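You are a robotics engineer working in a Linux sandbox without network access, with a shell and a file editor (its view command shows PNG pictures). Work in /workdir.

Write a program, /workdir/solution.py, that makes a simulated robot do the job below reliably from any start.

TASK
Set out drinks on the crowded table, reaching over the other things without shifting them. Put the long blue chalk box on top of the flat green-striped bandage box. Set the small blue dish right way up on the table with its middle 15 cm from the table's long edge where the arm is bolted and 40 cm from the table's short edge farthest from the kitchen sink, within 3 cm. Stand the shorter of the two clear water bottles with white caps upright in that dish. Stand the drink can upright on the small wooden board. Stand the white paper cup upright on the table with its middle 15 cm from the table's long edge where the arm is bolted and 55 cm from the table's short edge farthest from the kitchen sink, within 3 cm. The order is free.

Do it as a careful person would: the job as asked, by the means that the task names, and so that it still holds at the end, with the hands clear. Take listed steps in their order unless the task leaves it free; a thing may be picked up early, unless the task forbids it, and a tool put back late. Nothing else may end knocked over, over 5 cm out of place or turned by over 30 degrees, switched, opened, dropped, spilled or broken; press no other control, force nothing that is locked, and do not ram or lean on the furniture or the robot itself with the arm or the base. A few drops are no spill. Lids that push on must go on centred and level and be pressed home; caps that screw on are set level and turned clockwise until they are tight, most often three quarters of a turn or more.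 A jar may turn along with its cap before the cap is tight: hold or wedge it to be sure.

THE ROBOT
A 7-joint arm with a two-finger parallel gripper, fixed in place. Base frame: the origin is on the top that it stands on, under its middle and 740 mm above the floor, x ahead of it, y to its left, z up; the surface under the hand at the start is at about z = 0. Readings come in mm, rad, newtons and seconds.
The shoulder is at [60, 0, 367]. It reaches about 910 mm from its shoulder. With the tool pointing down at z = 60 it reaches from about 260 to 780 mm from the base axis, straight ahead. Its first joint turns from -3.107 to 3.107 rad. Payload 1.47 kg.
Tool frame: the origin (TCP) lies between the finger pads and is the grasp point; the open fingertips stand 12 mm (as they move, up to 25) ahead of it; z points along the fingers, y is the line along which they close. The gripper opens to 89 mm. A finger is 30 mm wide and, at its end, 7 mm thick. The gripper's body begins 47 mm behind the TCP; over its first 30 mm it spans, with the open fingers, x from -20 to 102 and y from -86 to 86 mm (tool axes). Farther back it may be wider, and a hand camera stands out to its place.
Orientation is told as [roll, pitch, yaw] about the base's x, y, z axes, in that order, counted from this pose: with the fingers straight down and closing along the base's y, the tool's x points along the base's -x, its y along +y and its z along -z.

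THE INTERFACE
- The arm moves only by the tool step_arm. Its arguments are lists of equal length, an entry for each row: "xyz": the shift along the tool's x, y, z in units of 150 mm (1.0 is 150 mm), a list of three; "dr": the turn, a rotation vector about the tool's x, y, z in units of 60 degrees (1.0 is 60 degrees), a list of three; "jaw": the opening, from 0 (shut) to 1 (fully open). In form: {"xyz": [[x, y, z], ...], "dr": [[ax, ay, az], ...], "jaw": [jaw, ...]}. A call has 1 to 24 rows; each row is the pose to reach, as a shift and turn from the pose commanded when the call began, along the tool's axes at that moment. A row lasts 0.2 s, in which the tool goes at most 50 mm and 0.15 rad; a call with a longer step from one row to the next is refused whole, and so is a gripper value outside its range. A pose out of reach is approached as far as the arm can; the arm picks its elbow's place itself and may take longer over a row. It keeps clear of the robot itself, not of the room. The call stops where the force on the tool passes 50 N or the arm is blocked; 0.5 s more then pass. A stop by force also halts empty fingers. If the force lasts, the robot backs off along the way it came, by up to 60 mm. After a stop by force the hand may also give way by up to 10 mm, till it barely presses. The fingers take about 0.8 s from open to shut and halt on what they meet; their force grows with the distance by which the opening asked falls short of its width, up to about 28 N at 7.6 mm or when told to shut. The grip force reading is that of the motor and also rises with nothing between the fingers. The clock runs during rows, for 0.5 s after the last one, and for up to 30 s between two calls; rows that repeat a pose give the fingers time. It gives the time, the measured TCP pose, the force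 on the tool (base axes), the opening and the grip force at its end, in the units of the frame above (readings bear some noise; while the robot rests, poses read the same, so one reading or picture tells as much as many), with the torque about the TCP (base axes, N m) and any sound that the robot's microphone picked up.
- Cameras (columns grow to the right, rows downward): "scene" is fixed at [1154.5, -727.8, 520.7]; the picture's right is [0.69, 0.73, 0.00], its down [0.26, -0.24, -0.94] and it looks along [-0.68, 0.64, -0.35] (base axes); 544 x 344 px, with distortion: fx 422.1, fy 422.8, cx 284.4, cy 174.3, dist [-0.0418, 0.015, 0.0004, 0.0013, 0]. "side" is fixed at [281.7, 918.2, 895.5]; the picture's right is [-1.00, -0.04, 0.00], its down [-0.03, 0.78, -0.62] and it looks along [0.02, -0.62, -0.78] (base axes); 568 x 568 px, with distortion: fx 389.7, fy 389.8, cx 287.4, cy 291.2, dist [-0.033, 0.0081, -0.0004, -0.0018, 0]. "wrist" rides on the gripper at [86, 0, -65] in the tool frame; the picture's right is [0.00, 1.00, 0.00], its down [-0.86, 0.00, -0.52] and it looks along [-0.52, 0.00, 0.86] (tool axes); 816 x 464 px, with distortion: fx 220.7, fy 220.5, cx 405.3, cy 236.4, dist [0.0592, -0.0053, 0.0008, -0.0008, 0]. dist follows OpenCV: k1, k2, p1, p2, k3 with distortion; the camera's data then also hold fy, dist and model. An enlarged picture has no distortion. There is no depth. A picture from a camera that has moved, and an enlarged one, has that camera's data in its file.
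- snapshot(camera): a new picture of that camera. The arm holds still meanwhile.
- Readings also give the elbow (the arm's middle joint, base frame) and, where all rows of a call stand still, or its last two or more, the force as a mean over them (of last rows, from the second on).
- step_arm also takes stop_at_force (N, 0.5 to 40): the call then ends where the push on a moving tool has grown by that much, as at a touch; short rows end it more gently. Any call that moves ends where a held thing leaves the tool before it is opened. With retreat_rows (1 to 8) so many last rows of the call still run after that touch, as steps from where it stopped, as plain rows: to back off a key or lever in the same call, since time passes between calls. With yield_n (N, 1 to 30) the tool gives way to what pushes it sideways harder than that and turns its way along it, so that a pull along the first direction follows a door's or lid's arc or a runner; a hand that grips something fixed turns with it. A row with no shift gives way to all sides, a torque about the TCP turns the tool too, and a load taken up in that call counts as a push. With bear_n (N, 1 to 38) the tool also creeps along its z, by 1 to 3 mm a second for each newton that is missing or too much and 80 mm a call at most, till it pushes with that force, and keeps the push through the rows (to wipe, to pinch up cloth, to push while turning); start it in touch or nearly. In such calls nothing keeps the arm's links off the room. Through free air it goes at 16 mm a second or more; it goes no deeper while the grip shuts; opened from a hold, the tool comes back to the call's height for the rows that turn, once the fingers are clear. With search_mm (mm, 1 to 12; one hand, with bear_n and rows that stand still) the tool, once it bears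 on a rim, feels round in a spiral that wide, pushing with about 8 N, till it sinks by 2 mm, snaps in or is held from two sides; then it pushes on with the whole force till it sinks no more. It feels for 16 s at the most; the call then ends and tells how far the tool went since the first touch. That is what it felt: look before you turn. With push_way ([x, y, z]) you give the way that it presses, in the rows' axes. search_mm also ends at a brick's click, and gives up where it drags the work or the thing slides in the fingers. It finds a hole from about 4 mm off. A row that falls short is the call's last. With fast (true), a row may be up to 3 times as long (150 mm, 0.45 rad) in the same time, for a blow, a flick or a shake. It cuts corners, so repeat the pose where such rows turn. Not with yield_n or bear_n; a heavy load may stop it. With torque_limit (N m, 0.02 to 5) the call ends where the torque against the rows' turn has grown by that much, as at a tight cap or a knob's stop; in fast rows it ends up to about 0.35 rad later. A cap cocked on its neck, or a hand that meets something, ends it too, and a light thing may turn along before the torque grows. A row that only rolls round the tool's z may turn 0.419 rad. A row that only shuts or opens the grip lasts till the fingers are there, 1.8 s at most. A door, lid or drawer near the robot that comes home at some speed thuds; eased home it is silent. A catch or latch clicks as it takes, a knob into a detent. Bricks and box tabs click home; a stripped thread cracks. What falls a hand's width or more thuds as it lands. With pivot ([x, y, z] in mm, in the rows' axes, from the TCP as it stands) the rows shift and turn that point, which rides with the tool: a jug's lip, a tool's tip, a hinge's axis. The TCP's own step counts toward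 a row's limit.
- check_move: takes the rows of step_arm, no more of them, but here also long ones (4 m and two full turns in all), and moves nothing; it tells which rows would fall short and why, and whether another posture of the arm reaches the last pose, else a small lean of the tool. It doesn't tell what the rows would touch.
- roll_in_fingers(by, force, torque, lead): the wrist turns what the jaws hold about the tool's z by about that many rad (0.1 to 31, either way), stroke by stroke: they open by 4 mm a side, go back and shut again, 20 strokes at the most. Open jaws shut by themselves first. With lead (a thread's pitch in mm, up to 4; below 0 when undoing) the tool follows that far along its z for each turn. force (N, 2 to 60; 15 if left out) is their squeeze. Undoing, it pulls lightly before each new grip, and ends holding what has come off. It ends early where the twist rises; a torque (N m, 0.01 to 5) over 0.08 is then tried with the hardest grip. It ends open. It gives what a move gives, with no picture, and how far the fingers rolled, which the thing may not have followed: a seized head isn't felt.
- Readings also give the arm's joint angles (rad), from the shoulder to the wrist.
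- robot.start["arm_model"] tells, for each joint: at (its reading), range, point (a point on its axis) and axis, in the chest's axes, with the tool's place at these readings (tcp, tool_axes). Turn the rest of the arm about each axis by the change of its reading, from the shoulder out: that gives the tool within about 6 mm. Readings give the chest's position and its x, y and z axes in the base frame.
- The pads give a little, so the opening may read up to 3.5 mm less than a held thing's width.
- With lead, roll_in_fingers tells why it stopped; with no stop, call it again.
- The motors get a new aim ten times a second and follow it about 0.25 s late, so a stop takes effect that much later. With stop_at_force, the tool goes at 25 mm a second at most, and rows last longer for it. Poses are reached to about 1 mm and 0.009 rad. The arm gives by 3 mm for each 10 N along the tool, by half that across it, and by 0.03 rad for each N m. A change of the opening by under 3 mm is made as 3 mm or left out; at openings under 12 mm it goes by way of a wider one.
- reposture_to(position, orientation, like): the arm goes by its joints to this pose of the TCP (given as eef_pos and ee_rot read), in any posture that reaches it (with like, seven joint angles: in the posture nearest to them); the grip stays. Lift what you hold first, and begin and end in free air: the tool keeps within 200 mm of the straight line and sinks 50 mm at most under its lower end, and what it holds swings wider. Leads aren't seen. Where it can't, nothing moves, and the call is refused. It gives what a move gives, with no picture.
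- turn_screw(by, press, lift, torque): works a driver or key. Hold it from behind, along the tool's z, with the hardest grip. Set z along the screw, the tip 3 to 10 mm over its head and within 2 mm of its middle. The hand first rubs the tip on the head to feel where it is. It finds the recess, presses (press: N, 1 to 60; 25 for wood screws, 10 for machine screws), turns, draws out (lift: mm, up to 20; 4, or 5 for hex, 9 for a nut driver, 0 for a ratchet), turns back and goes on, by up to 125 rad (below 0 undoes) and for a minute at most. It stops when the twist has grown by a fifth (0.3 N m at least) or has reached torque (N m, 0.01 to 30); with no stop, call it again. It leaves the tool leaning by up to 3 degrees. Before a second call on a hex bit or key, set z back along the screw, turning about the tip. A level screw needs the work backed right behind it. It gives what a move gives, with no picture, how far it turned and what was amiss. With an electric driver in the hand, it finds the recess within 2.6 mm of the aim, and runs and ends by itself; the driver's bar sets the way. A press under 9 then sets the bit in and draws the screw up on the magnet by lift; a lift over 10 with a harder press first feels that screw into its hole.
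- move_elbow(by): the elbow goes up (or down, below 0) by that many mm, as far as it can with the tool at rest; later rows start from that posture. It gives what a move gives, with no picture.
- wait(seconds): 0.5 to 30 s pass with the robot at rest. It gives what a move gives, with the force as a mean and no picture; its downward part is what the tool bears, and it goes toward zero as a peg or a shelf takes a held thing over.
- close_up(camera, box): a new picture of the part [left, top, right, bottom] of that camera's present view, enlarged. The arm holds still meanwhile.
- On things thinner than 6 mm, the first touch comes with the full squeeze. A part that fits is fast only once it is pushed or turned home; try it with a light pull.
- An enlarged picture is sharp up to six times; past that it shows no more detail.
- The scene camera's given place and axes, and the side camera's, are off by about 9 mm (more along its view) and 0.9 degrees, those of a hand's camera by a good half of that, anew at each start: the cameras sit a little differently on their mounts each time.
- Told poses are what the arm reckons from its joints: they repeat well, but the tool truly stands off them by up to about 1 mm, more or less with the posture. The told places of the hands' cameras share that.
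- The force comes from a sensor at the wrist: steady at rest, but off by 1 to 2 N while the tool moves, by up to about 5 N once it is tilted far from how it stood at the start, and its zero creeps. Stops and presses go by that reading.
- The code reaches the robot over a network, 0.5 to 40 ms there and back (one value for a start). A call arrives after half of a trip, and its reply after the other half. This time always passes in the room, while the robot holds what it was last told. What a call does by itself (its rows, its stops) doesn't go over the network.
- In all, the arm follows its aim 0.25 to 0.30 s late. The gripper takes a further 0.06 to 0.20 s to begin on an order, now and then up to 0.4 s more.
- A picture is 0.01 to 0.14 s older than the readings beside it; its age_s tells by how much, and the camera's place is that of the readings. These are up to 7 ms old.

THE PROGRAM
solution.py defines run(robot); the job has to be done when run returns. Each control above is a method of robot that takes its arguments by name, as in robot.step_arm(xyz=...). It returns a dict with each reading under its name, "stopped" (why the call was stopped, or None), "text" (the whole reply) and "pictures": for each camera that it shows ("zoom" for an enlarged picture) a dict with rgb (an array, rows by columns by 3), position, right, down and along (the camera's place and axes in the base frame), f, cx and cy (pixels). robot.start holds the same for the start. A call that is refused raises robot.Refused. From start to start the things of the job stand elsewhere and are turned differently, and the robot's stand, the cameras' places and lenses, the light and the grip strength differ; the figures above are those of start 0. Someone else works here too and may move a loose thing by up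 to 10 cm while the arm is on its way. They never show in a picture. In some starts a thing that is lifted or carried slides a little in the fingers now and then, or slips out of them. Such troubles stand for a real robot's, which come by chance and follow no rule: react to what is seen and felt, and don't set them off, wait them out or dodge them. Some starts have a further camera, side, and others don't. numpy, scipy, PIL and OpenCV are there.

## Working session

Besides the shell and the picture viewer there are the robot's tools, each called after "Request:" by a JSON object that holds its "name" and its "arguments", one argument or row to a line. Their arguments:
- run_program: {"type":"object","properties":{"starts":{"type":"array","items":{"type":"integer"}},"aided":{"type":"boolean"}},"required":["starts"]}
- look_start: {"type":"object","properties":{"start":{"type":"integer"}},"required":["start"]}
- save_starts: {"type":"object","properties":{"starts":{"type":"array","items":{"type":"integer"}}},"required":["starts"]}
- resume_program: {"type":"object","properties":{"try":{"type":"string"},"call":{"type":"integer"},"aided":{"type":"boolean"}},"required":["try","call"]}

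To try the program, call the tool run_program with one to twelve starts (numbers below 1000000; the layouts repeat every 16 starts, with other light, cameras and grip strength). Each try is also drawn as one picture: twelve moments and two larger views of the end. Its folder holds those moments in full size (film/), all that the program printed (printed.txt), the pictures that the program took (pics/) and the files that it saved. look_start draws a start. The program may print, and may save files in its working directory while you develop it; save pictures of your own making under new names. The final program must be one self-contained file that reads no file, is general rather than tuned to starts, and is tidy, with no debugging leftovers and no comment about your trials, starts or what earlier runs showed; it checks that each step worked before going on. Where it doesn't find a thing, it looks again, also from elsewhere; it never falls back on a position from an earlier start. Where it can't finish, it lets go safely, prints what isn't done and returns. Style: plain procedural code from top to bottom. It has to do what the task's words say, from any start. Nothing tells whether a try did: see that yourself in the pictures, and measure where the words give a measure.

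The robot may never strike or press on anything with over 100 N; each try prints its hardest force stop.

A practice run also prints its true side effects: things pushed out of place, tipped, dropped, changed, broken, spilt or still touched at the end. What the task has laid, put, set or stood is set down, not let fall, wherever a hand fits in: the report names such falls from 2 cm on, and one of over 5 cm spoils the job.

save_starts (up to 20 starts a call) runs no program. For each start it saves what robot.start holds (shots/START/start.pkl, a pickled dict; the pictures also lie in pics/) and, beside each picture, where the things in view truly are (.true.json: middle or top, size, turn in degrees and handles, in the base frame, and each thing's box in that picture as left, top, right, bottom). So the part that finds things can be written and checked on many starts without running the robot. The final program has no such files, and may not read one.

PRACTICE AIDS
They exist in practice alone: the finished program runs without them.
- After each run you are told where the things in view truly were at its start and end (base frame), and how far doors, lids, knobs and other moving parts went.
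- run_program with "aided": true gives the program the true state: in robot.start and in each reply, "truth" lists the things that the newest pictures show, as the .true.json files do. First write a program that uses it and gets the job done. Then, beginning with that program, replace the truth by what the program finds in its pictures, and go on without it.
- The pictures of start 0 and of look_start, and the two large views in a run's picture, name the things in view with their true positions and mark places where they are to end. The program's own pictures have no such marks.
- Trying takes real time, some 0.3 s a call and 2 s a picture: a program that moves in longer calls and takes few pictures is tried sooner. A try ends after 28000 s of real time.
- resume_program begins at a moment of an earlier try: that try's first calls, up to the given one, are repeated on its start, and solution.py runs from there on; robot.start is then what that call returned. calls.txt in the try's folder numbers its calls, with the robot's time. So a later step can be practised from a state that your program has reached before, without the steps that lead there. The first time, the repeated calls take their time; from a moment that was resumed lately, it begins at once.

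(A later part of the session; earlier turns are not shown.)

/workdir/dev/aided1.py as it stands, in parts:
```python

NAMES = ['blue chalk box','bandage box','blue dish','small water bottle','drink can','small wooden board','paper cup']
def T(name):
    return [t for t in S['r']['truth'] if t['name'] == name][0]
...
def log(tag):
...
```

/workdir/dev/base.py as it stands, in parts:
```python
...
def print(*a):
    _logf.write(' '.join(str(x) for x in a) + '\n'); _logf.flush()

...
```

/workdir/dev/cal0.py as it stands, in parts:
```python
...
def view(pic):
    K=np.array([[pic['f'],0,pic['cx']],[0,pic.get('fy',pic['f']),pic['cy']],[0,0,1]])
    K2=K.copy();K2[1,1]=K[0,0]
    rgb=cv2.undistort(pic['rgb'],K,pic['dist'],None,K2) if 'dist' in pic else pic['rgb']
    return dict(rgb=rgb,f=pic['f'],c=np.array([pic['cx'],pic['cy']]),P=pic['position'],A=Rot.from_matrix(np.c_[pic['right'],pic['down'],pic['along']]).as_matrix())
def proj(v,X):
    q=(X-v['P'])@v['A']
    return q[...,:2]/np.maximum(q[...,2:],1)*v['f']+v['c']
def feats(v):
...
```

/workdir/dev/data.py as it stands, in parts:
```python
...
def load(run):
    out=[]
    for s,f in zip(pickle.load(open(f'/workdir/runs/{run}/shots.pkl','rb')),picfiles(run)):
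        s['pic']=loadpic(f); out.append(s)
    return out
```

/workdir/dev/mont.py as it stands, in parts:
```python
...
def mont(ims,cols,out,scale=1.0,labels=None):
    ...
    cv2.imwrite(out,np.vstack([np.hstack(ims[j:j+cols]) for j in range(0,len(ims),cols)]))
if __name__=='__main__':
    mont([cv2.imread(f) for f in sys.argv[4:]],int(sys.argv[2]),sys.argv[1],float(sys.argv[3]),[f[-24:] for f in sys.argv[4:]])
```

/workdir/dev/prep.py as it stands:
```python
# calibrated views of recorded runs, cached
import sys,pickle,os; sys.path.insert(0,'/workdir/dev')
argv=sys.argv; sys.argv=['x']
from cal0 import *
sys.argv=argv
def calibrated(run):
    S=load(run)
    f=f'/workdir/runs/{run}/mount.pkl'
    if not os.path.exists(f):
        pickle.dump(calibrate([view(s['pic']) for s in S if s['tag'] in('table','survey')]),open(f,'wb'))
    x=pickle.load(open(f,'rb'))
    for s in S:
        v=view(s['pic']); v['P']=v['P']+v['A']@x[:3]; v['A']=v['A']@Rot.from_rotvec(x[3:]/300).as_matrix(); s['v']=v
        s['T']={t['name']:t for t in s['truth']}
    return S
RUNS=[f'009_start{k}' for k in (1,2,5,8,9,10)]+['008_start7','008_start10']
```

View /workdir/tmp/a.png

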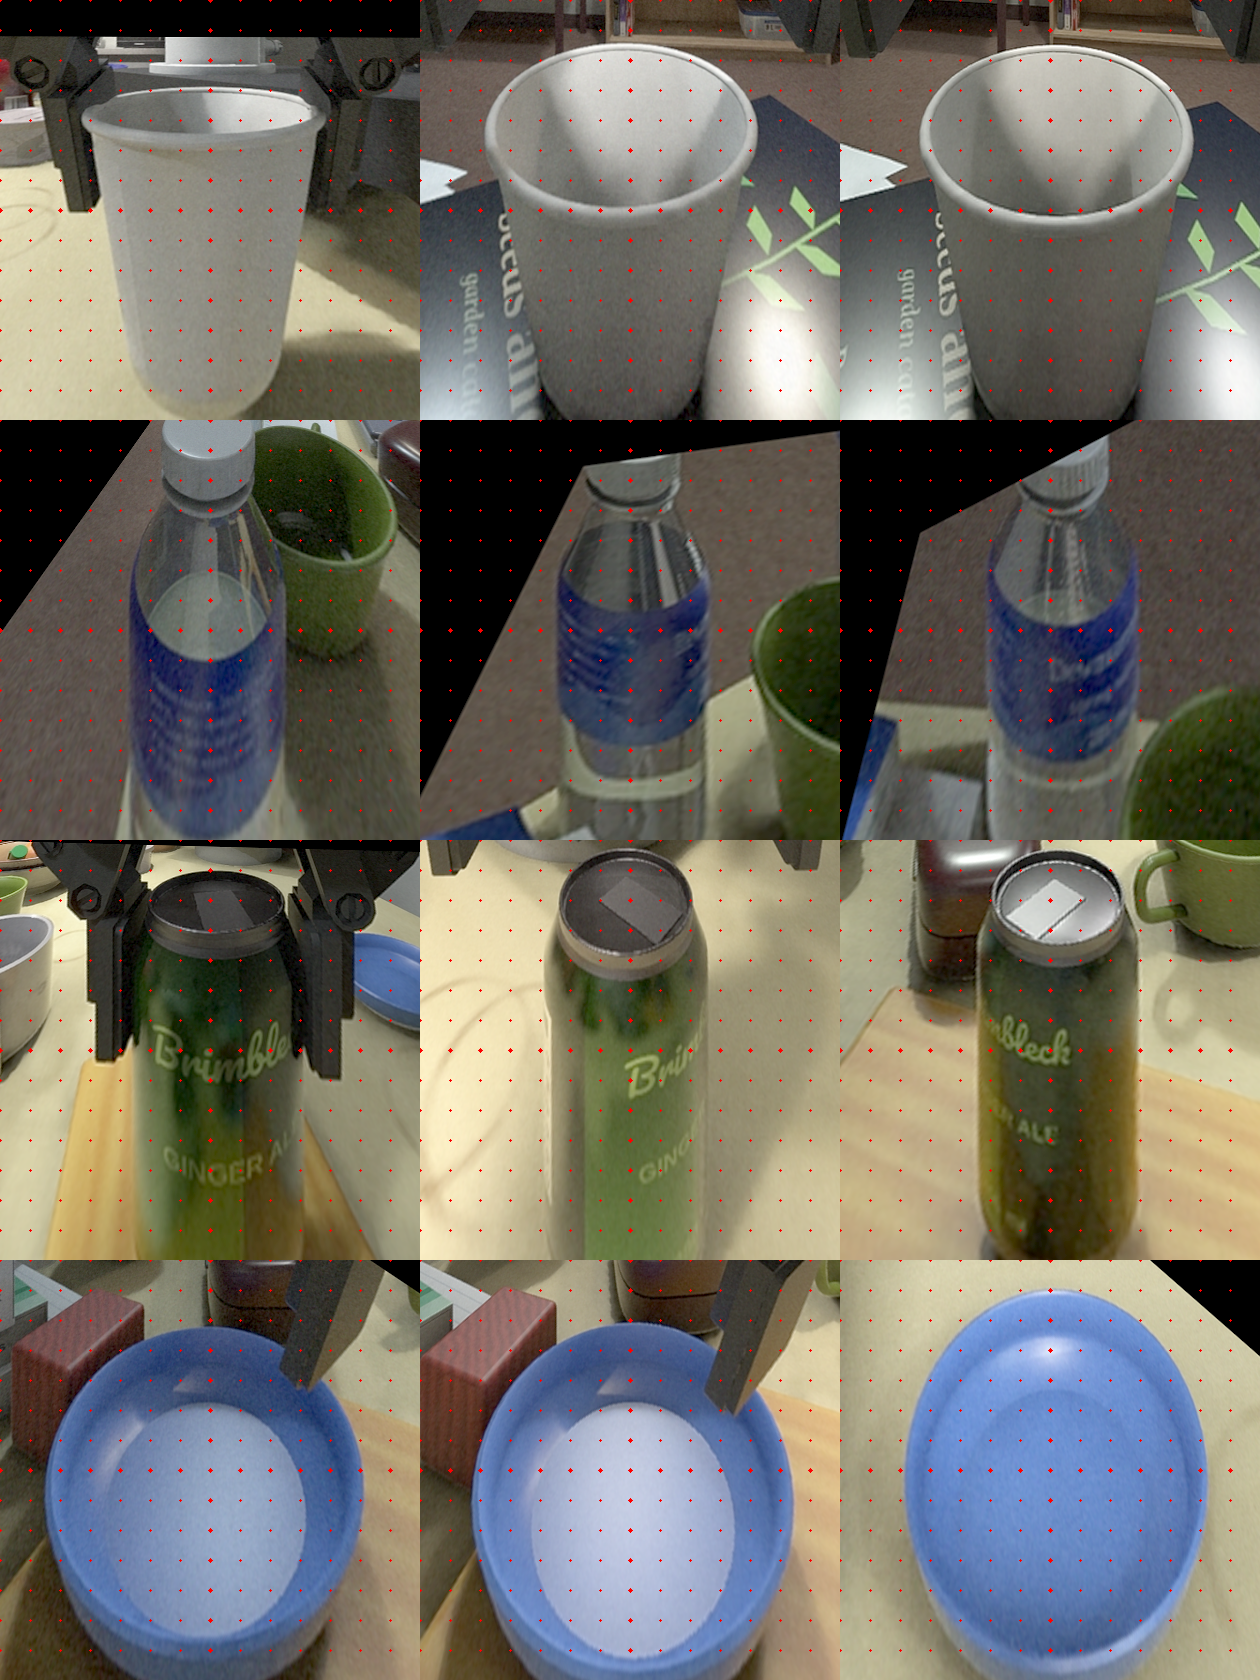

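```bash
cd /workdir && cat > tmp/ring.py <<'E'
import sys; sys.path.insert(0,'/workdir/dev')
from prep import *
def edges(rgb):
    L=np.log(cv2.GaussianBlur(rgb.astype(np.float32),(0,0),1.1)+20)
    gx,gy=cv2.Sobel(L,cv2.CV_32F,1,0)/8,cv2.Sobel(L,cv2.CV_32F,0,1)/8
    d=((gx+1j*gy)**2).sum(2); g=np.sqrt(d)
    e=cv2.Canny((g.real*1e4).astype(np.int16),(g.imag*1e4).astype(np.int16),200,400,L2gradient=True)>0
    D=[cv2.distanceTransform((~(e&(np.cos(np.angle(d)-k*np.pi/4)>0.72))).astype(np.uint8),cv2.DIST_L2,3) for k in range(8)]
    return e,np.array(D)
if __name__=='__main__':
  names=['paper cup','small water bottle','drink can','blue dish']
  r=np.arange(5,55,.5);z=np.arange(75,-75,-.5)
  acc={n:np.zeros((3,len(z),len(r))) for n in names};cnt={n:0 for n in names}
  for run in RUNS[:4]:
    for s in calibrated(run):
        D=None
        for name in names:
            t=s['T'].get(name)
            if not t or t['tilt']>0 or s['tag']==name+'/low': continue
            v=s['v'];C=np.array(t['centre']);d=C-v['P'];uv=proj(v,C);dep=d@v['A'][:,2]
            if not(60<uv[0]<750 and 40<uv[1]<300) or dep<30 or v['f']/dep<0.9: continue
            if D is None: e,D=edges(v['rgb'])
            a0=np.arctan2(-d[1],-d[0]);cnt[name]+=1
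            for j,angs in enumerate((np.linspace(-1,1,5),np.pi+np.linspace(-1,1,5))):
              for a in a0+angs:
                n=np.array([np.cos(a),np.sin(a),0]);T=np.array([-n[1],n[0],0])
                X=C+r[None,:,None]*n+z[:,None,None]*np.array([0,0,1.])
                p=proj(v,X);q=proj(v,X+T)-p
                k=np.rint((np.arctan2(q[...,1],q[...,0])+np.pi/2)*8/np.pi).astype(int)%8
                p=np.rint(p).astype(int)
                acc[name][j]+=np.exp(-D[k,np.clip(p[...,1],0,458),np.clip(p[...,0],0,815)]**2)/5
  ims=[]
  from scipy.ndimage import maximum_filter
  for n in names:
    for j in range(2):
        a=acc[n][j]/cnt[n]
        pk=np.argwhere((a==maximum_filter(a,7))&(a>0.22))
        print(n,cnt[n],['front','back'][j],[(float(r[b]),float(z[c]),round(float(a[c,b]),2)) for c,b in pk])
        ims.append(cv2.resize(np.clip(a*450,0,255).astype(np.uint8),None,fx=1.6,fy=1.6))
  mont(ims,8,'/workdir/tmp/a.png')
E
python tmp/ring.py; python - <<'E'
import sys; sys.path[:0]=['/workdir/dev','/workdir/tmp']
from ring import *
S=calibrated('009_start1');S2=calibrated('009_start8')
mont([(~edges(s['v']['rgb'])[0]*255).astype(np.uint8) for s in (S[3],S[8],S2[10],S2[12])],2,'/workdir/tmp/b.png',0.85)
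E
```

```text
paper cup 32 front [(44.0, 59.0, 0.25), (41.5, 56.0, 0.25), (43.5, 55.5, 0.24), (41.5, 50.5, 0.31), (42.0, 47.0, 0.28), (39.0, 45.0, 0.24), (41.5, 44.0, 0.3), (39.0, 42.0, 0.23), (44.5, 41.5, 0.26), (42.0, 39.0, 0.37), (39.0, 38.5, 0.26), (44.5, 37.5, 0.28), (41.5, 35.0, 0.39), (38.0, 25.0, 0.25), (38.5, 22.5, 0.28), (42.0, 22.0, 0.27), (41.5, 18.0, 0.28), (37.5, 16.0, 0.25), (41.5, 16.0, 0.28), (41.0, 14.0, 0.28), (37.0, 13.5, 0.24), (41.0, 10.5, 0.25), (38.5, 9.5, 0.25), (38.0, 7.0, 0.25), (41.0, 5.5, 0.25), (37.5, 3.5, 0.27), (37.0, 1.5, 0.24), (41.0, 0.0, 0.23), (40.5, -4.0, 0.24), (31.5, -5.0, 0.24), (37.0, -5.0, 0.24), (36.5, -7.5, 0.25), (31.0, -8.0, 0.24), (40.5, -9.5, 0.24), (36.5, -10.0, 0.25), (32.0, -13.5, 0.27), (34.0, -14.5, 0.27), (36.0, -15.5, 0.23), (29.5, -16.0, 0.26), (33.5, -18.5, 0.29), (29.0, -20.5, 0.28), (35.0, -21.0, 0.26), (34.5, -25.0, 0.26), (32.0, -26.0, 0.28), (29.5, -26.5, 0.32), (34.5, -30.0, 0.23), (29.0, -31.5, 0.33), (34.0, -32.0, 0.24), (28.5, -34.0, 0.34), (26.5, -39.5, 0.28), (26.5, -43.5, 0.26), (29.0, -43.5, 0.25), (23.5, -44.5, 0.24), (23.0, -46.5, 0.23), (25.5, -49.0, 0.28), (25.5, -53.0, 0.26), (25.0, -55.0, 0.26), (24.5, -59.0, 0.27), (24.0, -62.0, 0.26), (23.5, -64.5, 0.24), (24.0, -68.5, 0.23), (22.5, -71.5, 0.24), (22.0, -73.5, 0.24), (24.5, -74.0, 0.23)]
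paper cup 32 back [(21.5, 75.0, 0.24), (25.0, 68.5, 0.23), (28.5, 66.5, 0.25), (26.5, 64.5, 0.25), (25.0, 61.0, 0.23), (31.5, 61.0, 0.24), (32.5, 59.0, 0.24), (29.0, 58.5, 0.32), (33.0, 51.5, 0.33), (35.0, 47.5, 0.35), (36.5, 45.0, 0.38), (38.0, 41.5, 0.36), (41.5, 40.5, 0.23), (37.0, 38.0, 0.36), (40.0, 37.0, 0.42), (39.0, 34.5, 0.4), (42.5, 32.0, 0.39), (42.5, 27.0, 0.27), (44.0, 25.0, 0.3), (47.0, 25.0, 0.24), (45.0, 22.0, 0.3), (48.5, 22.0, 0.24), (46.5, 19.0, 0.28), (50.5, 17.5, 0.23), (48.0, 16.5, 0.28), (51.0, 10.5, 0.25), (52.5, 8.5, 0.24), (54.0, 6.0, 0.25), (54.0, 4.0, 0.23), (22.0, -16.5, 0.24), (25.0, -18.0, 0.29), (22.5, -19.0, 0.25), (25.5, -20.5, 0.28), (26.5, -23.0, 0.28), (24.0, -24.0, 0.25), (28.0, -28.0, 0.28), (27.5, -32.5, 0.26), (28.5, -37.0, 0.29), (30.5, -40.5, 0.27), (32.5, -41.0, 0.27), (31.5, -45.0, 0.26), (32.5, -47.5, 0.26), (34.5, -54.5, 0.24)]
small water bottle 26 front [(17.0, 67.0, 0.29), (16.0, 63.5, 0.3), (15.5, 61.5, 0.29), (15.5, 58.0, 0.32), (18.0, 57.5, 0.29), (14.0, 54.0, 0.31), (13.5, 50.0, 0.33), (11.0, 47.5, 0.28), (10.0, 44.5, 0.28), (24.5, 39.5, 0.23), (27.0, 39.5, 0.22), (29.0, 29.5, 0.24), (25.0, 28.5, 0.37), (24.5, 23.5, 0.41), (24.5, 21.0, 0.41), (24.0, 15.5, 0.38), (24.0, 12.0, 0.37), (22.0, 11.5, 0.35), (24.5, 10.0, 0.36), (27.5, 9.5, 0.31), (24.5, 7.0, 0.35), (21.0, 6.0, 0.35), (25.5, 3.0, 0.36), (25.5, 0.5, 0.36), (19.5, 0.0, 0.28), (28.5, -2.0, 0.26), (19.5, -2.5, 0.31), (24.5, -3.0, 0.38), (28.5, -4.5, 0.31), (24.5, -6.0, 0.36), (22.0, -7.0, 0.31), (24.5, -8.0, 0.36), (28.5, -8.5, 0.28), (20.5, -11.5, 0.28), (24.5, -12.0, 0.33), (27.0, -13.5, 0.28), (20.0, -15.0, 0.26), (26.5, -17.0, 0.31), (23.0, -18.5, 0.32), (17.0, -20.0, 0.25), (22.5, -21.0, 0.31), (25.0, -22.5, 0.32), (17.0, -24.0, 0.27), (13.0, -24.5, 0.24), (23.5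, -25.0, 0.32), (13.5, -27.0, 0.24), (24.0, -27.0, 0.33), (23.5, -29.0, 0.33), (27.0, -30.0, 0.28), (17.5, -30.5, 0.23), (20.0, -32.0, 0.29), (17.0, -33.0, 0.23), (26.5, -33.0, 0.28), (20.0, -34.0, 0.29), (13.0, -35.5, 0.25), (16.5, -36.0, 0.23), (19.5, -39.5, 0.24), (26.5, -40.0, 0.29), (24.5, -40.5, 0.3), (26.5, -43.0, 0.29), (20.5, -43.5, 0.24), (24.5, -44.5, 0.33), (20.0, -46.5, 0.24), (24.0, -46.5, 0.31), (19.5, -49.0, 0.23), (20.0, -52.5, 0.23), (25.5, -53.5, 0.32), (19.5, -56.0, 0.23), (25.0, -57.5, 0.33), (24.0, -62.0, 0.35), (24.0, -64.5, 0.33), (24.0, -67.5, 0.31), (24.0, -73.5, 0.28)]
small water bottle 26 back [(17.0, 58.0, 0.24)]
drink can 22 front [(25.0, 70.0, 0.24), (27.0, 68.5, 0.23), (25.5, 66.0, 0.27), (19.5, 63.0, 0.23), (27.0, 57.0, 0.3), (22.5, 54.5, 0.4), (20.0, 50.5, 0.46), (25.0, 49.0, 0.33), (5.0, 48.0, 0.24), (19.0, 47.5, 0.43), (16.0, 43.0, 0.4), (18.0, 43.0, 0.41), (23.5, 41.5, 0.31), (20.0, 41.0, 0.37), (28.0, 38.0, 0.24), (18.5, 36.0, 0.38), (27.0, 34.0, 0.27), (15.0, 32.0, 0.31), (25.0, 31.5, 0.28), (12.0, 31.0, 0.25), (17.0, 31.0, 0.32), (15.5, 28.5, 0.31), (9.0, 28.0, 0.23), (21.5, 28.0, 0.26), (26.0, 28.0, 0.28), (23.5, 26.0, 0.31), (6.5, 25.5, 0.23), (16.0, 25.5, 0.26), (13.0, 25.0, 0.27), (26.5, 25.0, 0.27), (26.5, 23.0, 0.27), (15.5, 22.5, 0.28), (23.5, 22.5, 0.31), (18.0, 22.0, 0.24), (20.5, 20.0, 0.3), (22.5, 19.5, 0.32), (17.0, 19.0, 0.24), (20.5, 16.0, 0.28), (23.0, 13.0, 0.24), (11.5, 11.5, 0.23), (23.0, 9.5, 0.24), (17.5, 8.5, 0.26), (14.0, 7.0, 0.25), (9.5, 5.0, 0.25), (12.5, 5.0, 0.24), (16.0, 4.5, 0.22), (20.5, 4.5, 0.23), (9.0, 2.5, 0.24), (12.0, 2.5, 0.24), (24.5, 1.5, 0.22), (11.5, 0.5, 0.23), (13.5, 0.0, 0.24), (21.5, -1.5, 0.22), (9.5, -4.0, 0.23), (19.5, -4.0, 0.23), (19.0, -9.0, 0.24), (22.0, -9.0, 0.24), (18.0, -14.5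, 0.23), (26.0, -16.0, 0.23), (17.5, -20.5, 0.23), (27.0, -25.0, 0.25), (25.0, -31.0, 0.27), (24.0, -33.5, 0.27), (25.5, -37.0, 0.32), (23.5, -39.0, 0.29), (26.0, -39.5, 0.31), (22.0, -41.5, 0.28), (25.0, -42.5, 0.33), (24.0, -45.0, 0.34), (23.5, -49.5, 0.34), (23.0, -52.0, 0.35), (22.5, -54.0, 0.36), (22.0, -56.0, 0.35), (21.5, -58.0, 0.36), (16.0, -64.0, 0.24), (20.5, -66.0, 0.3), (15.0, -67.0, 0.24), (16.0, -70.5, 0.23), (20.0, -72.5, 0.25), (15.0, -73.5, 0.22)]
drink can 22 back [(12.0, 64.0, 0.28), (20.0, 53.0, 0.54), (21.0, 50.5, 0.5), (22.0, 48.0, 0.5), (24.0, 43.5, 0.43), (26.0, 34.5, 0.25), (29.0, 32.5, 0.24)]
blue dish 44 front [(50.0, 36.0, 0.23), (49.5, 30.5, 0.26), (45.0, 20.5, 0.24), (49.0, 20.5, 0.3), (48.5, 17.0, 0.32), (47.5, 10.0, 0.35), (44.5, 8.0, 0.29), (44.5, 2.5, 0.29), (44.5, -1.0, 0.27), (47.0, -1.0, 0.31), (41.5, -1.5, 0.25), (49.0, -2.5, 0.26), (44.5, -3.0, 0.28), (34.0, -4.5, 0.24), (41.5, -4.5, 0.24), (46.5, -5.0, 0.28), (44.0, -7.0, 0.29), (46.0, -7.5, 0.26), (31.0, -8.5, 0.24), (33.0, -10.0, 0.25), (43.5, -10.5, 0.26), (49.0, -10.5, 0.24), (46.0, -11.5, 0.25), (30.5, -12.0, 0.24), (48.5, -12.5, 0.24), (33.5, -14.5, 0.26), (48.0, -14.5, 0.23), (44.5, -15.5, 0.25), (41.5, -18.0, 0.26), (31.0, -19.0, 0.26), (47.5, -19.5, 0.24), (44.0, -21.0, 0.26), (31.0, -23.0, 0.26), (32.0, -26.5, 0.26), (44.0, -27.0, 0.23), (41.5, -27.5, 0.22), (44.0, -29.0, 0.23), (41.5, -29.5, 0.22), (30.5, -32.5, 0.23), (45.5, -35.5, 0.23), (28.5, -37.0, 0.22)]
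blue dish 44 back [(35.5, 23.0, 0.22), (38.5, 21.5, 0.23), (36.0, 21.0, 0.22), (39.5, 19.5, 0.23), (43.5, 18.0, 0.23), (45.0, 14.5, 0.25), (48.0, 12.5, 0.28), (49.0, 10.5, 0.28), (44.0, 8.5, 0.22), (40.0, 5.0, 0.23), (52.5, 4.5, 0.26), (46.0, 4.0, 0.22), (44.5, 1.0, 0.27), (41.5, 0.5, 0.23), (46.0, -4.0, 0.28), (33.0, -6.5, 0.25), (51.0, -8.5, 0.25), (34.0, -9.5, 0.25), (50.5, -11.0, 0.24), (52.5, -13.0, 0.25), (53.5, -15.5, 0.25)]
```

View /workdir/tmp/a.png

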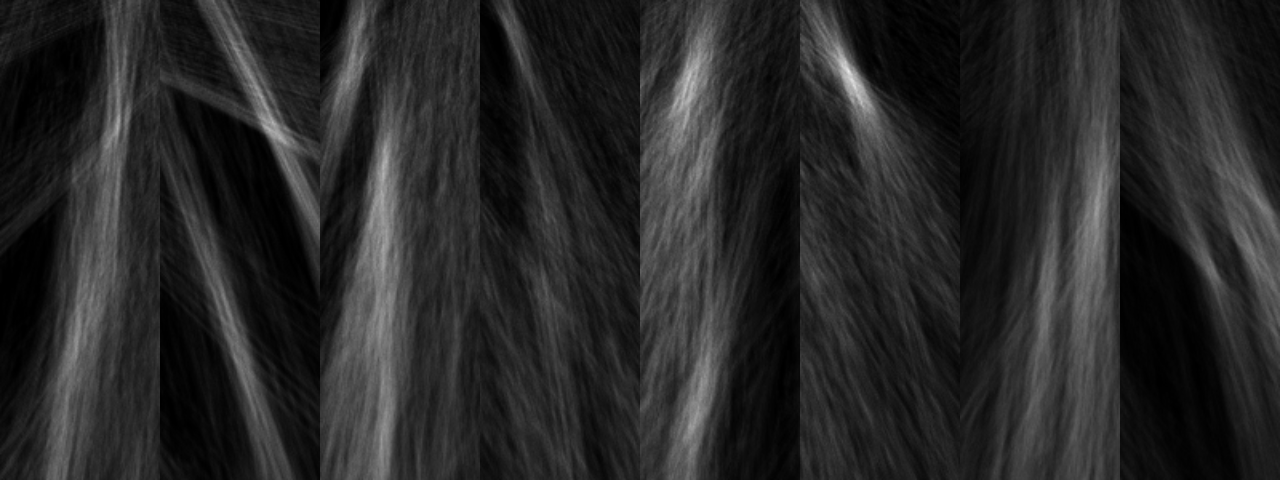

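View /workdir/tmp/b.png

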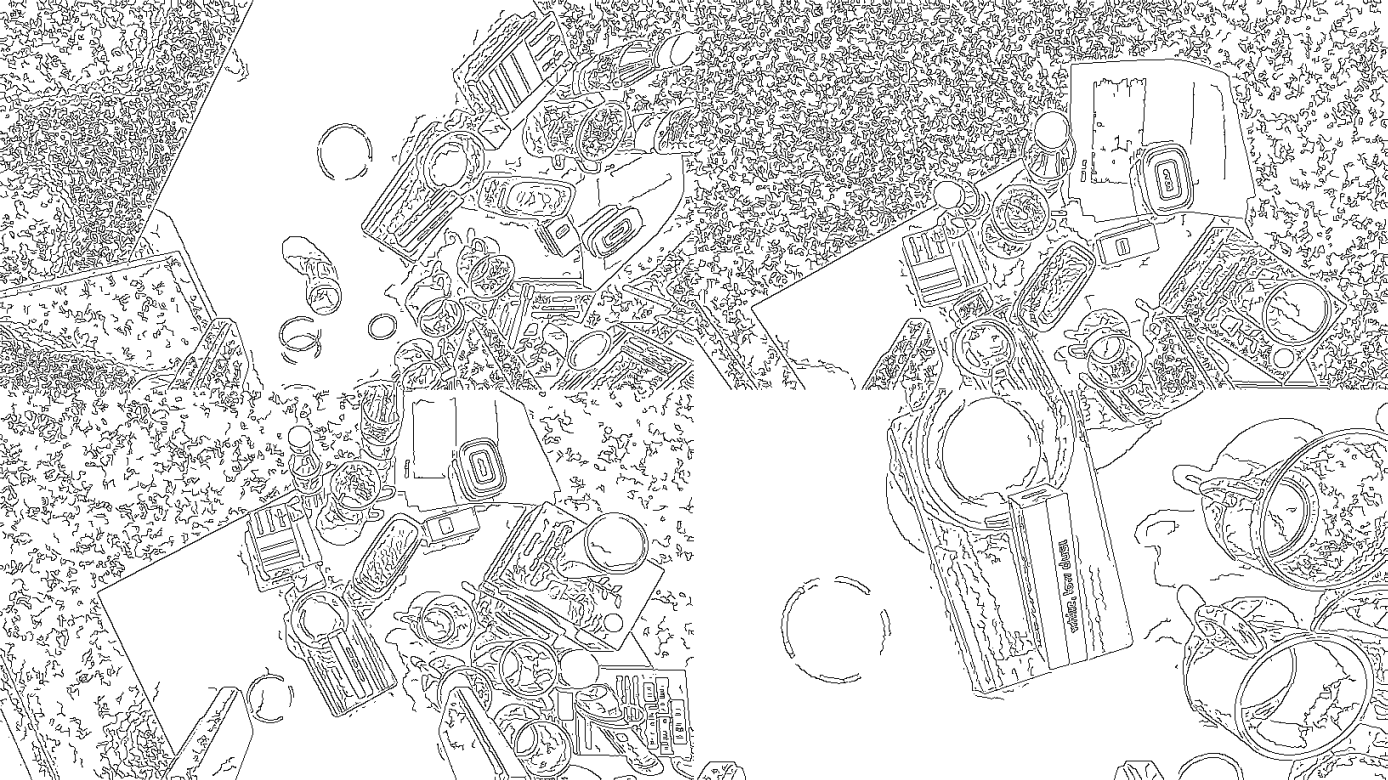

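```bash
cd /workdir && cat > tmp/cal1.py <<'E'
import sys; sys.path.insert(0,'/workdir/dev')
from prep import *
def cal(V):
    F=[feats(v) for v in V]
    M=[]
    for i,j in itertools.combinations(range(len(V)),2):
        if len(F[i][0])<5 or len(F[j][0])<5 or np.linalg.norm(V[i]['P']-V[j]['P'])<40: continue
        for a,b in cv2.BFMatcher().knnMatch(F[i][1],F[j][1],k=2):
            if a.distance<0.7*b.distance: M.append([i,j,*F[i][0][a.queryIdx],*F[j][0][a.trainIdx]])
    M=np.array(M);I=M[:,0].astype(int);J=M[:,1].astype(int)
    P=np.array([v['P'] for v in V]);A=np.array([v['A'] for v in V]);f=np.array([v['f'] for v in V])
    def res(x,k):
        P2=P+A@x[:3];A2=A@Rot.from_rotvec(x[3:6]/300).as_matrix()
        def ray(r,i):
            r=r/r[:,2:]
            if len(x)>6: r=np.c_[r[:,:2]*(1+x[8:10]/300)+x[6:8]/f[i,None],r[:,2]]
            return np.einsum('nij,nj->ni',A2[i],r)
        n=np.cross(ray(M[k,2:5],I[k]),ray(M[k,5:8],J[k]));n/=np.linalg.norm(n,axis=1)[:,None]
        return ((P2[I[k]]-P2[J[k]])*n).sum(1)
    for n in (6,10):
      x=np.zeros(n);al=np.ones(len(M),bool)
      for th,sc in((25,3),(4,1),(2,.3)):
        k=abs(res(x,al))<th
        x=least_squares(lambda x:np.r_[res(x,k),x/10],x,loss='cauchy',f_scale=sc).x
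      print(len(M),k.sum(),'med',np.median(abs(res(x,k))).round(2),x.round(2))
for run in RUNS[:4]:
    S=load(run);print(run)
    cal([view(s['pic']) for s in S if s['tag'] in('table','survey')])
    cal([view(s['pic']) for s in S if s['tag'] in('table','survey','final') or 'look' in s['tag']])
E
python tmp/cal1.py; cat runs/009_start1/pics/$(ls runs/009_start1/pics | grep json | sed -n 8p); python - <<'E'
import sys; sys.path.insert(0,'/workdir/dev')
from prep import *
pts={'table':('small wooden board',[(x,y,-6) for x in(100,150,200) for y in(250,300)]),
'board':('small wooden board',[(x,y,5.5) for x in(-95,-70,-40) for y in(-50,-40,40,50)]),
'dish':('blue dish',[(44*np.cos(a),44*np.sin(a),10) for a in np.linspace(-2,2,9)]),
'chalkblue':('blue chalk box',[(x,7,18) for x in(-40,-20,0,20,40)]),
'chalkwhite':('blue chalk box',[(x,-7,18) for x in(-48,48)]),
'bandteal':('bandage box',[(x,y,10.5) for x in(-40,-30,-20) for y in(-25,-10,0,10,25)]),
'bandblue':('bandage box',[(x,y,10.5) for x in(40,30,20) for y in(-25,-10,0,10,25)]),
'cup':('paper cup',[(0,0,z) for z in(-20,0,20)]),
'cap':('small water bottle',[(0,0,60)]),
'label':('small water bottle',[(0,0,z) for z in(-30,-25)]),
'can':('drink can',[(0,0,z) for z in(-40,-20,0,20,40)]),
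'floor':('small wooden board',[(x,y,-6) for x in(350,380) for y in(250,300)]),
}
for run in RUNS:
    C={k:[] for k in pts}
    for s in calibrated(run)[:14]:
        for k,(n,P) in pts.items():
            t=s['T'].get(n)
            if not t: continue
            X=t['centre']+Rot.from_euler('ZY',[t['yaw'],-t['tilt']],degrees=True).apply(P)
            for u,v in proj(s['v'],X).round().astype(int):
                if 5<u<810 and 5<v<285: C[k].append(s['v']['rgb'][v-1:v+2,u-1:u+2].mean((0,1)))
    ref=np.median(C['table'],0);print(run,ref.round(),np.log(ref/ref[1]).round(2))
    for k in pts: pts[k]=pts[k]; globals().setdefault('ALL',{}).setdefault(k,[]).extend((np.array(C[k])+4)/(ref+4))
for k,c in ALL.items():
    L=np.log(c);f=np.c_[L[:,0]-L[:,1],L[:,2]-L[:,1],L[:,1]]
    print(f'{k:11s}',*[np.percentile(f[:,j],[5,25,50,75,95]).round(2) for j in range(3)])
E
```

```text
009_start1
1039 437 med 0.45 [-2.14 -3.16  8.62 -0.11  0.12  0.19]
1039 433 med 0.35 [-2.48 -4.34  7.35 -0.47 -0.88  0.01  1.38  0.51 -0.48 -0.52]
5452 917 med 0.44 [-2.61 -4.13  8.19 -0.86  0.39  0.4 ]
5452 920 med 0.44 [-2.69 -3.89  7.06 -0.98  0.07  0.1   0.42 -0.17 -0.91 -0.64]
009_start2
1351 509 med 0.3 [-3.28 -3.17  5.09  0.89  2.04 -0.08]
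1351 512 med 0.26 [-3.52 -2.81  4.64  1.07  1.74 -0.16  0.48  0.02 -0.43 -0.29]
5480 1084 med 0.31 [-3.44 -3.43  4.74  0.63  2.12  0.04]
5480 1085 med 0.3 [-3.5  -3.22  4.34  0.87  1.8  -0.15  0.41  0.08 -0.49 -0.45]
009_start5
1240 451 med 0.31 [-2.03 -1.98  1.93  0.71  0.66 -0.6 ]
1240 452 med 0.3 [-2.15 -2.17  3.32  1.28  0.59 -0.41  0.24  0.59  0.47  0.59]
6634 1314 med 0.35 [-2.22 -2.28  2.14  0.67  0.76 -0.48]
6634 1313 med 0.33 [-1.98 -2.11  2.96  1.15  0.48 -0.47  0.26  0.42  0.03  0.41]
009_start8
878 313 med 0.36 [ 0.51  0.95 -2.39 -2.01 -2.35  1.24]
878 316 med 0.36 [-0.15  1.12 -3.33 -1.73 -2.32  1.29  0.48  0.06 -1.24 -1.23]
6474 1097 med 0.33 [ 0.22  1.01 -2.2  -1.95 -2.16  1.49]
6474 1105 med 0.32 [ 0.18  1.17 -2.31 -1.7  -2.37  1.35  0.35  0.17 -0.26 -0.16]
{"position": [453.3, -33.9, 408.7], "right": [-0.0878, -0.9962, 0.0009], "down": [-0.9298, 0.0823, 0.3586], "along": [-0.3573, 0.0307, -0.9335], "f": 287.2, "cx": 404.0, "cy": 292.3, "age_s": 0.038}009_start1 [168. 162. 121.] [ 0.04  0.   -0.29]Traceback (most recent call last):
  File "<stdin>", line 26, in <module>
ValueError: operands could not be broadcast together with shapes (0,) (3,) 
```

```bash
cd /workdir && cat > tmp/col.py <<'E'
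import sys; sys.path.insert(0,'/workdir/dev')
from prep import *
pts={'table':('small wooden board',[(x,y,-6) for x in(-100,0,100,200) for y in(200,250,300)]),
'board':('small wooden board',[(x,y,5.5) for x in(-95,-70,-40) for y in(-50,-40,40,50)]),
'dish':('blue dish',[(44*np.cos(a),44*np.sin(a),10) for a in np.linspace(-2,2,9)]),
'chalkblue':('blue chalk box',[(x,7,18) for x in(-40,-20,0,20,40)]),
'chalkwhite':('blue chalk box',[(x,-7,18) for x in(-48,48)]),
'bandteal':('bandage box',[(x,y,10.5) for x in(-40,-30,-20) for y in(-25,-10,0,10,25)]),
'bandblue':('bandage box',[(x,y,10.5) for x in(40,30,20) for y in(-25,-10,0,10,25)]),
'cup':('paper cup',[(0,0,z) for z in(-20,0,20)]),
'cap':('small water bottle',[(0,0,60)]),
'label':('small water bottle',[(0,0,z) for z in(-30,-25)]),
'can':('drink can',[(0,0,z) for z in(-40,-20,0,20,40)]),
'floor':('small wooden board',[(x,y,-6) for x in(350,380) for y in(250,300)]),
}
ALL={k:[] for k in pts}
for run in RUNS:
    C={k:[] for k in pts}
    S=calibrated(run);T={}
    for s in S[:14]: T.update(s['T'])
    for s in S[:14]:
        for k,(n,P) in pts.items():
            t=T.get(n)
            if not t: print('no',n,list(T));continue
            X=t['centre']+Rot.from_euler('ZY',[t['yaw'],-t['tilt']],degrees=True).apply(P)
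            for u,v in proj(s['v'],X).round().astype(int):
                if 5<u<810 and 5<v<(285 if s['v']['f']<240 else 350): C[k].append(s['v']['rgb'][v-1:v+2,u-1:u+2].mean((0,1)))
    ref=np.median(C['table'],0);print(run,ref.round(),np.log(ref/ref[1]).round(2))
    for k in pts: ALL[k].extend((np.array(C[k]).reshape(-1,3)+4)/(ref+4))
for k,c in ALL.items():
    if not c: continue
    L=np.log(c);f=np.c_[L[:,0]-L[:,1],L[:,2]-L[:,1],L[:,1]]
    print(f'{k:11s}',*[np.percentile(f[:,j],[5,25,50,75,95]).round(2) for j in range(3)])
E
python tmp/col.py 2>&1 | cut -c1-250 | tail -22
```

```text
009_start5 [155. 150. 104.] [ 0.03  0.   -0.37]
009_start8 [184. 169. 119.] [ 0.09  0.   -0.35]
713 436 med0 3.88 med 0.37 [-4.35 -3.78 -0.38] [-0.01 -0.27 -0.22]
009_start9 [127. 128.  92.] [-0.01  0.   -0.34]
803 263 med0 3.77 med 0.32 [-0.08  7.09  3.92] [-0.05  0.23 -0.57]
009_start10 [163. 165. 128.] [-0.01  0.   -0.25]
1437 778 med0 1.74 med 0.33 [-0.2  -0.67 -4.93] [-0.05  0.36  0.48]
008_start7 [178. 173. 127.] [ 0.03  0.   -0.31]
1205 574 med0 3.53 med 0.25 [-1.1   7.72  2.79] [-0.07  0.33 -0.54]
008_start10 [163. 164. 127.] [-0.01  0.   -0.26]
table       [-0.01 -0.01 -0.    0.    0.01] [-0.03 -0.01  0.    0.01  0.03] [-0.17 -0.06  0.    0.06  0.16]
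board       [0.15 0.19 0.22 0.25 0.28] [-0.53 -0.45 -0.38 -0.29 -0.13] [-0.83 -0.47 -0.22 -0.06  0.14]
dish        [-0.62 -0.54 -0.51 -0.47 -0.31] [0.77 0.91 0.95 1.   1.09] [-1.57 -1.33 -1.05 -0.75 -0.58]
chalkblue   [-0.92 -0.85 -0.8  -0.62 -0.27] [0.7  0.93 0.98 1.01 1.05] [-0.73 -0.64 -0.55 -0.43 -0.15]
chalkwhite  [-0.11 -0.1  -0.09 -0.08 -0.06] [0.3  0.32 0.34 0.36 0.37] [-0.07  0.03  0.12  0.22  0.34]
bandteal    [-0.81 -0.7  -0.67 -0.6  -0.37] [-0.04 -0.01  0.01  0.04  0.17] [-0.69 -0.52 -0.44 -0.34 -0.23]
bandblue    [-0.76 -0.66 -0.55 -0.37 -0.23] [0.7  0.88 1.08 1.14 1.18] [-1.92 -1.32 -1.1  -0.88 -0.58]
cup         [-0.04 -0.02 -0.02 -0.01  0.04] [0.18 0.22 0.23 0.25 0.27] [-0.96 -0.58 -0.07  0.14  0.29]
cap         [-0.14 -0.12 -0.11 -0.1  -0.09] [0.29 0.32 0.32 0.33 0.34] [-0.52 -0.42 -0.25 -0.16 -0.06]
label       [-0.4  -0.29 -0.21 -0.14 -0.09] [0.17 0.76 0.86 0.96 1.18] [-2.27 -1.9  -1.71 -1.43 -0.77]
can         [-0.2  -0.08 -0.01  0.01  0.03] [-0.39 -0.23  0.02  0.28  0.31] [-1.69 -1.35 -1.01 -0.66 -0.1 ]
floor       [0.12 0.14 0.16 0.17 0.18] [0.13 0.14 0.16 0.17 0.2 ] [-1.8  -1.46 -1.41 -1.33 -1.21]
```

```bash
cd /workdir && python - <<'E'
import sys; sys.path.insert(0,'/workdir/dev')
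from prep import *
out=[];lab=[]
SS=[s for run in RUNS[:6] for s in calibrated(run)]
for name,size in [('blue chalk box',(112,26,36)),('bandage box',(108,66,21))]:
  for ax,sg in((2,1),(1,1),(1,-1),(0,1),(0,-1)):
    c=[]
    for k,s in enumerate(SS):
            t=s['T'].get(name)
            if not t or s['tag']==name+'/low': continue
            ch=s['T'].get('blue chalk box')
            if name=='bandage box' and ax==2 and (not ch or ch['tilt']<12):continue
            R=Rot.from_euler('ZY',[t['yaw'],-t['tilt']],degrees=True).as_matrix()
            n=sg*R[:,ax];v=s['v'];C=t['centre']+n*size[ax]/2;d=C-v['P'];uv=proj(v,C)
            if not(60<uv[0]<750 and 40<uv[1]<280) or d@v['A'][:,2]<30: continue
            el=-d@n/np.linalg.norm(d)
            up=R[:,1] if ax==2 else R[:,2]; e=np.cross(up,n)
            X=C+np.arange(-70,70,1/3)[None,:,None]*e-np.arange(-40,40,1/3)[:,None,None]*up
            c.append((el*v['f']/(d@v['A'][:,2]),v,X))
    _,v,X=max(c,key=lambda a:a[0])
    im=cv2.remap(v['rgb'],proj(v,X).astype(np.float32),None,cv2.INTER_CUBIC)
    im=(255*(im/255)**.7).astype(np.uint8)[:,:,::-1].copy()
    for a in range(0,420,30):
        for b in range(0,240,30): cv2.circle(im,(a,b),2 if (a==210 or b==120) else 1,(0,0,255),-1)
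    out.append(im);lab.append(f'{name} {"xyz"[ax]}{sg}')
mont(out,3,'/workdir/tmp/a.png',1,lab)
E
```

```text
(no output)
```

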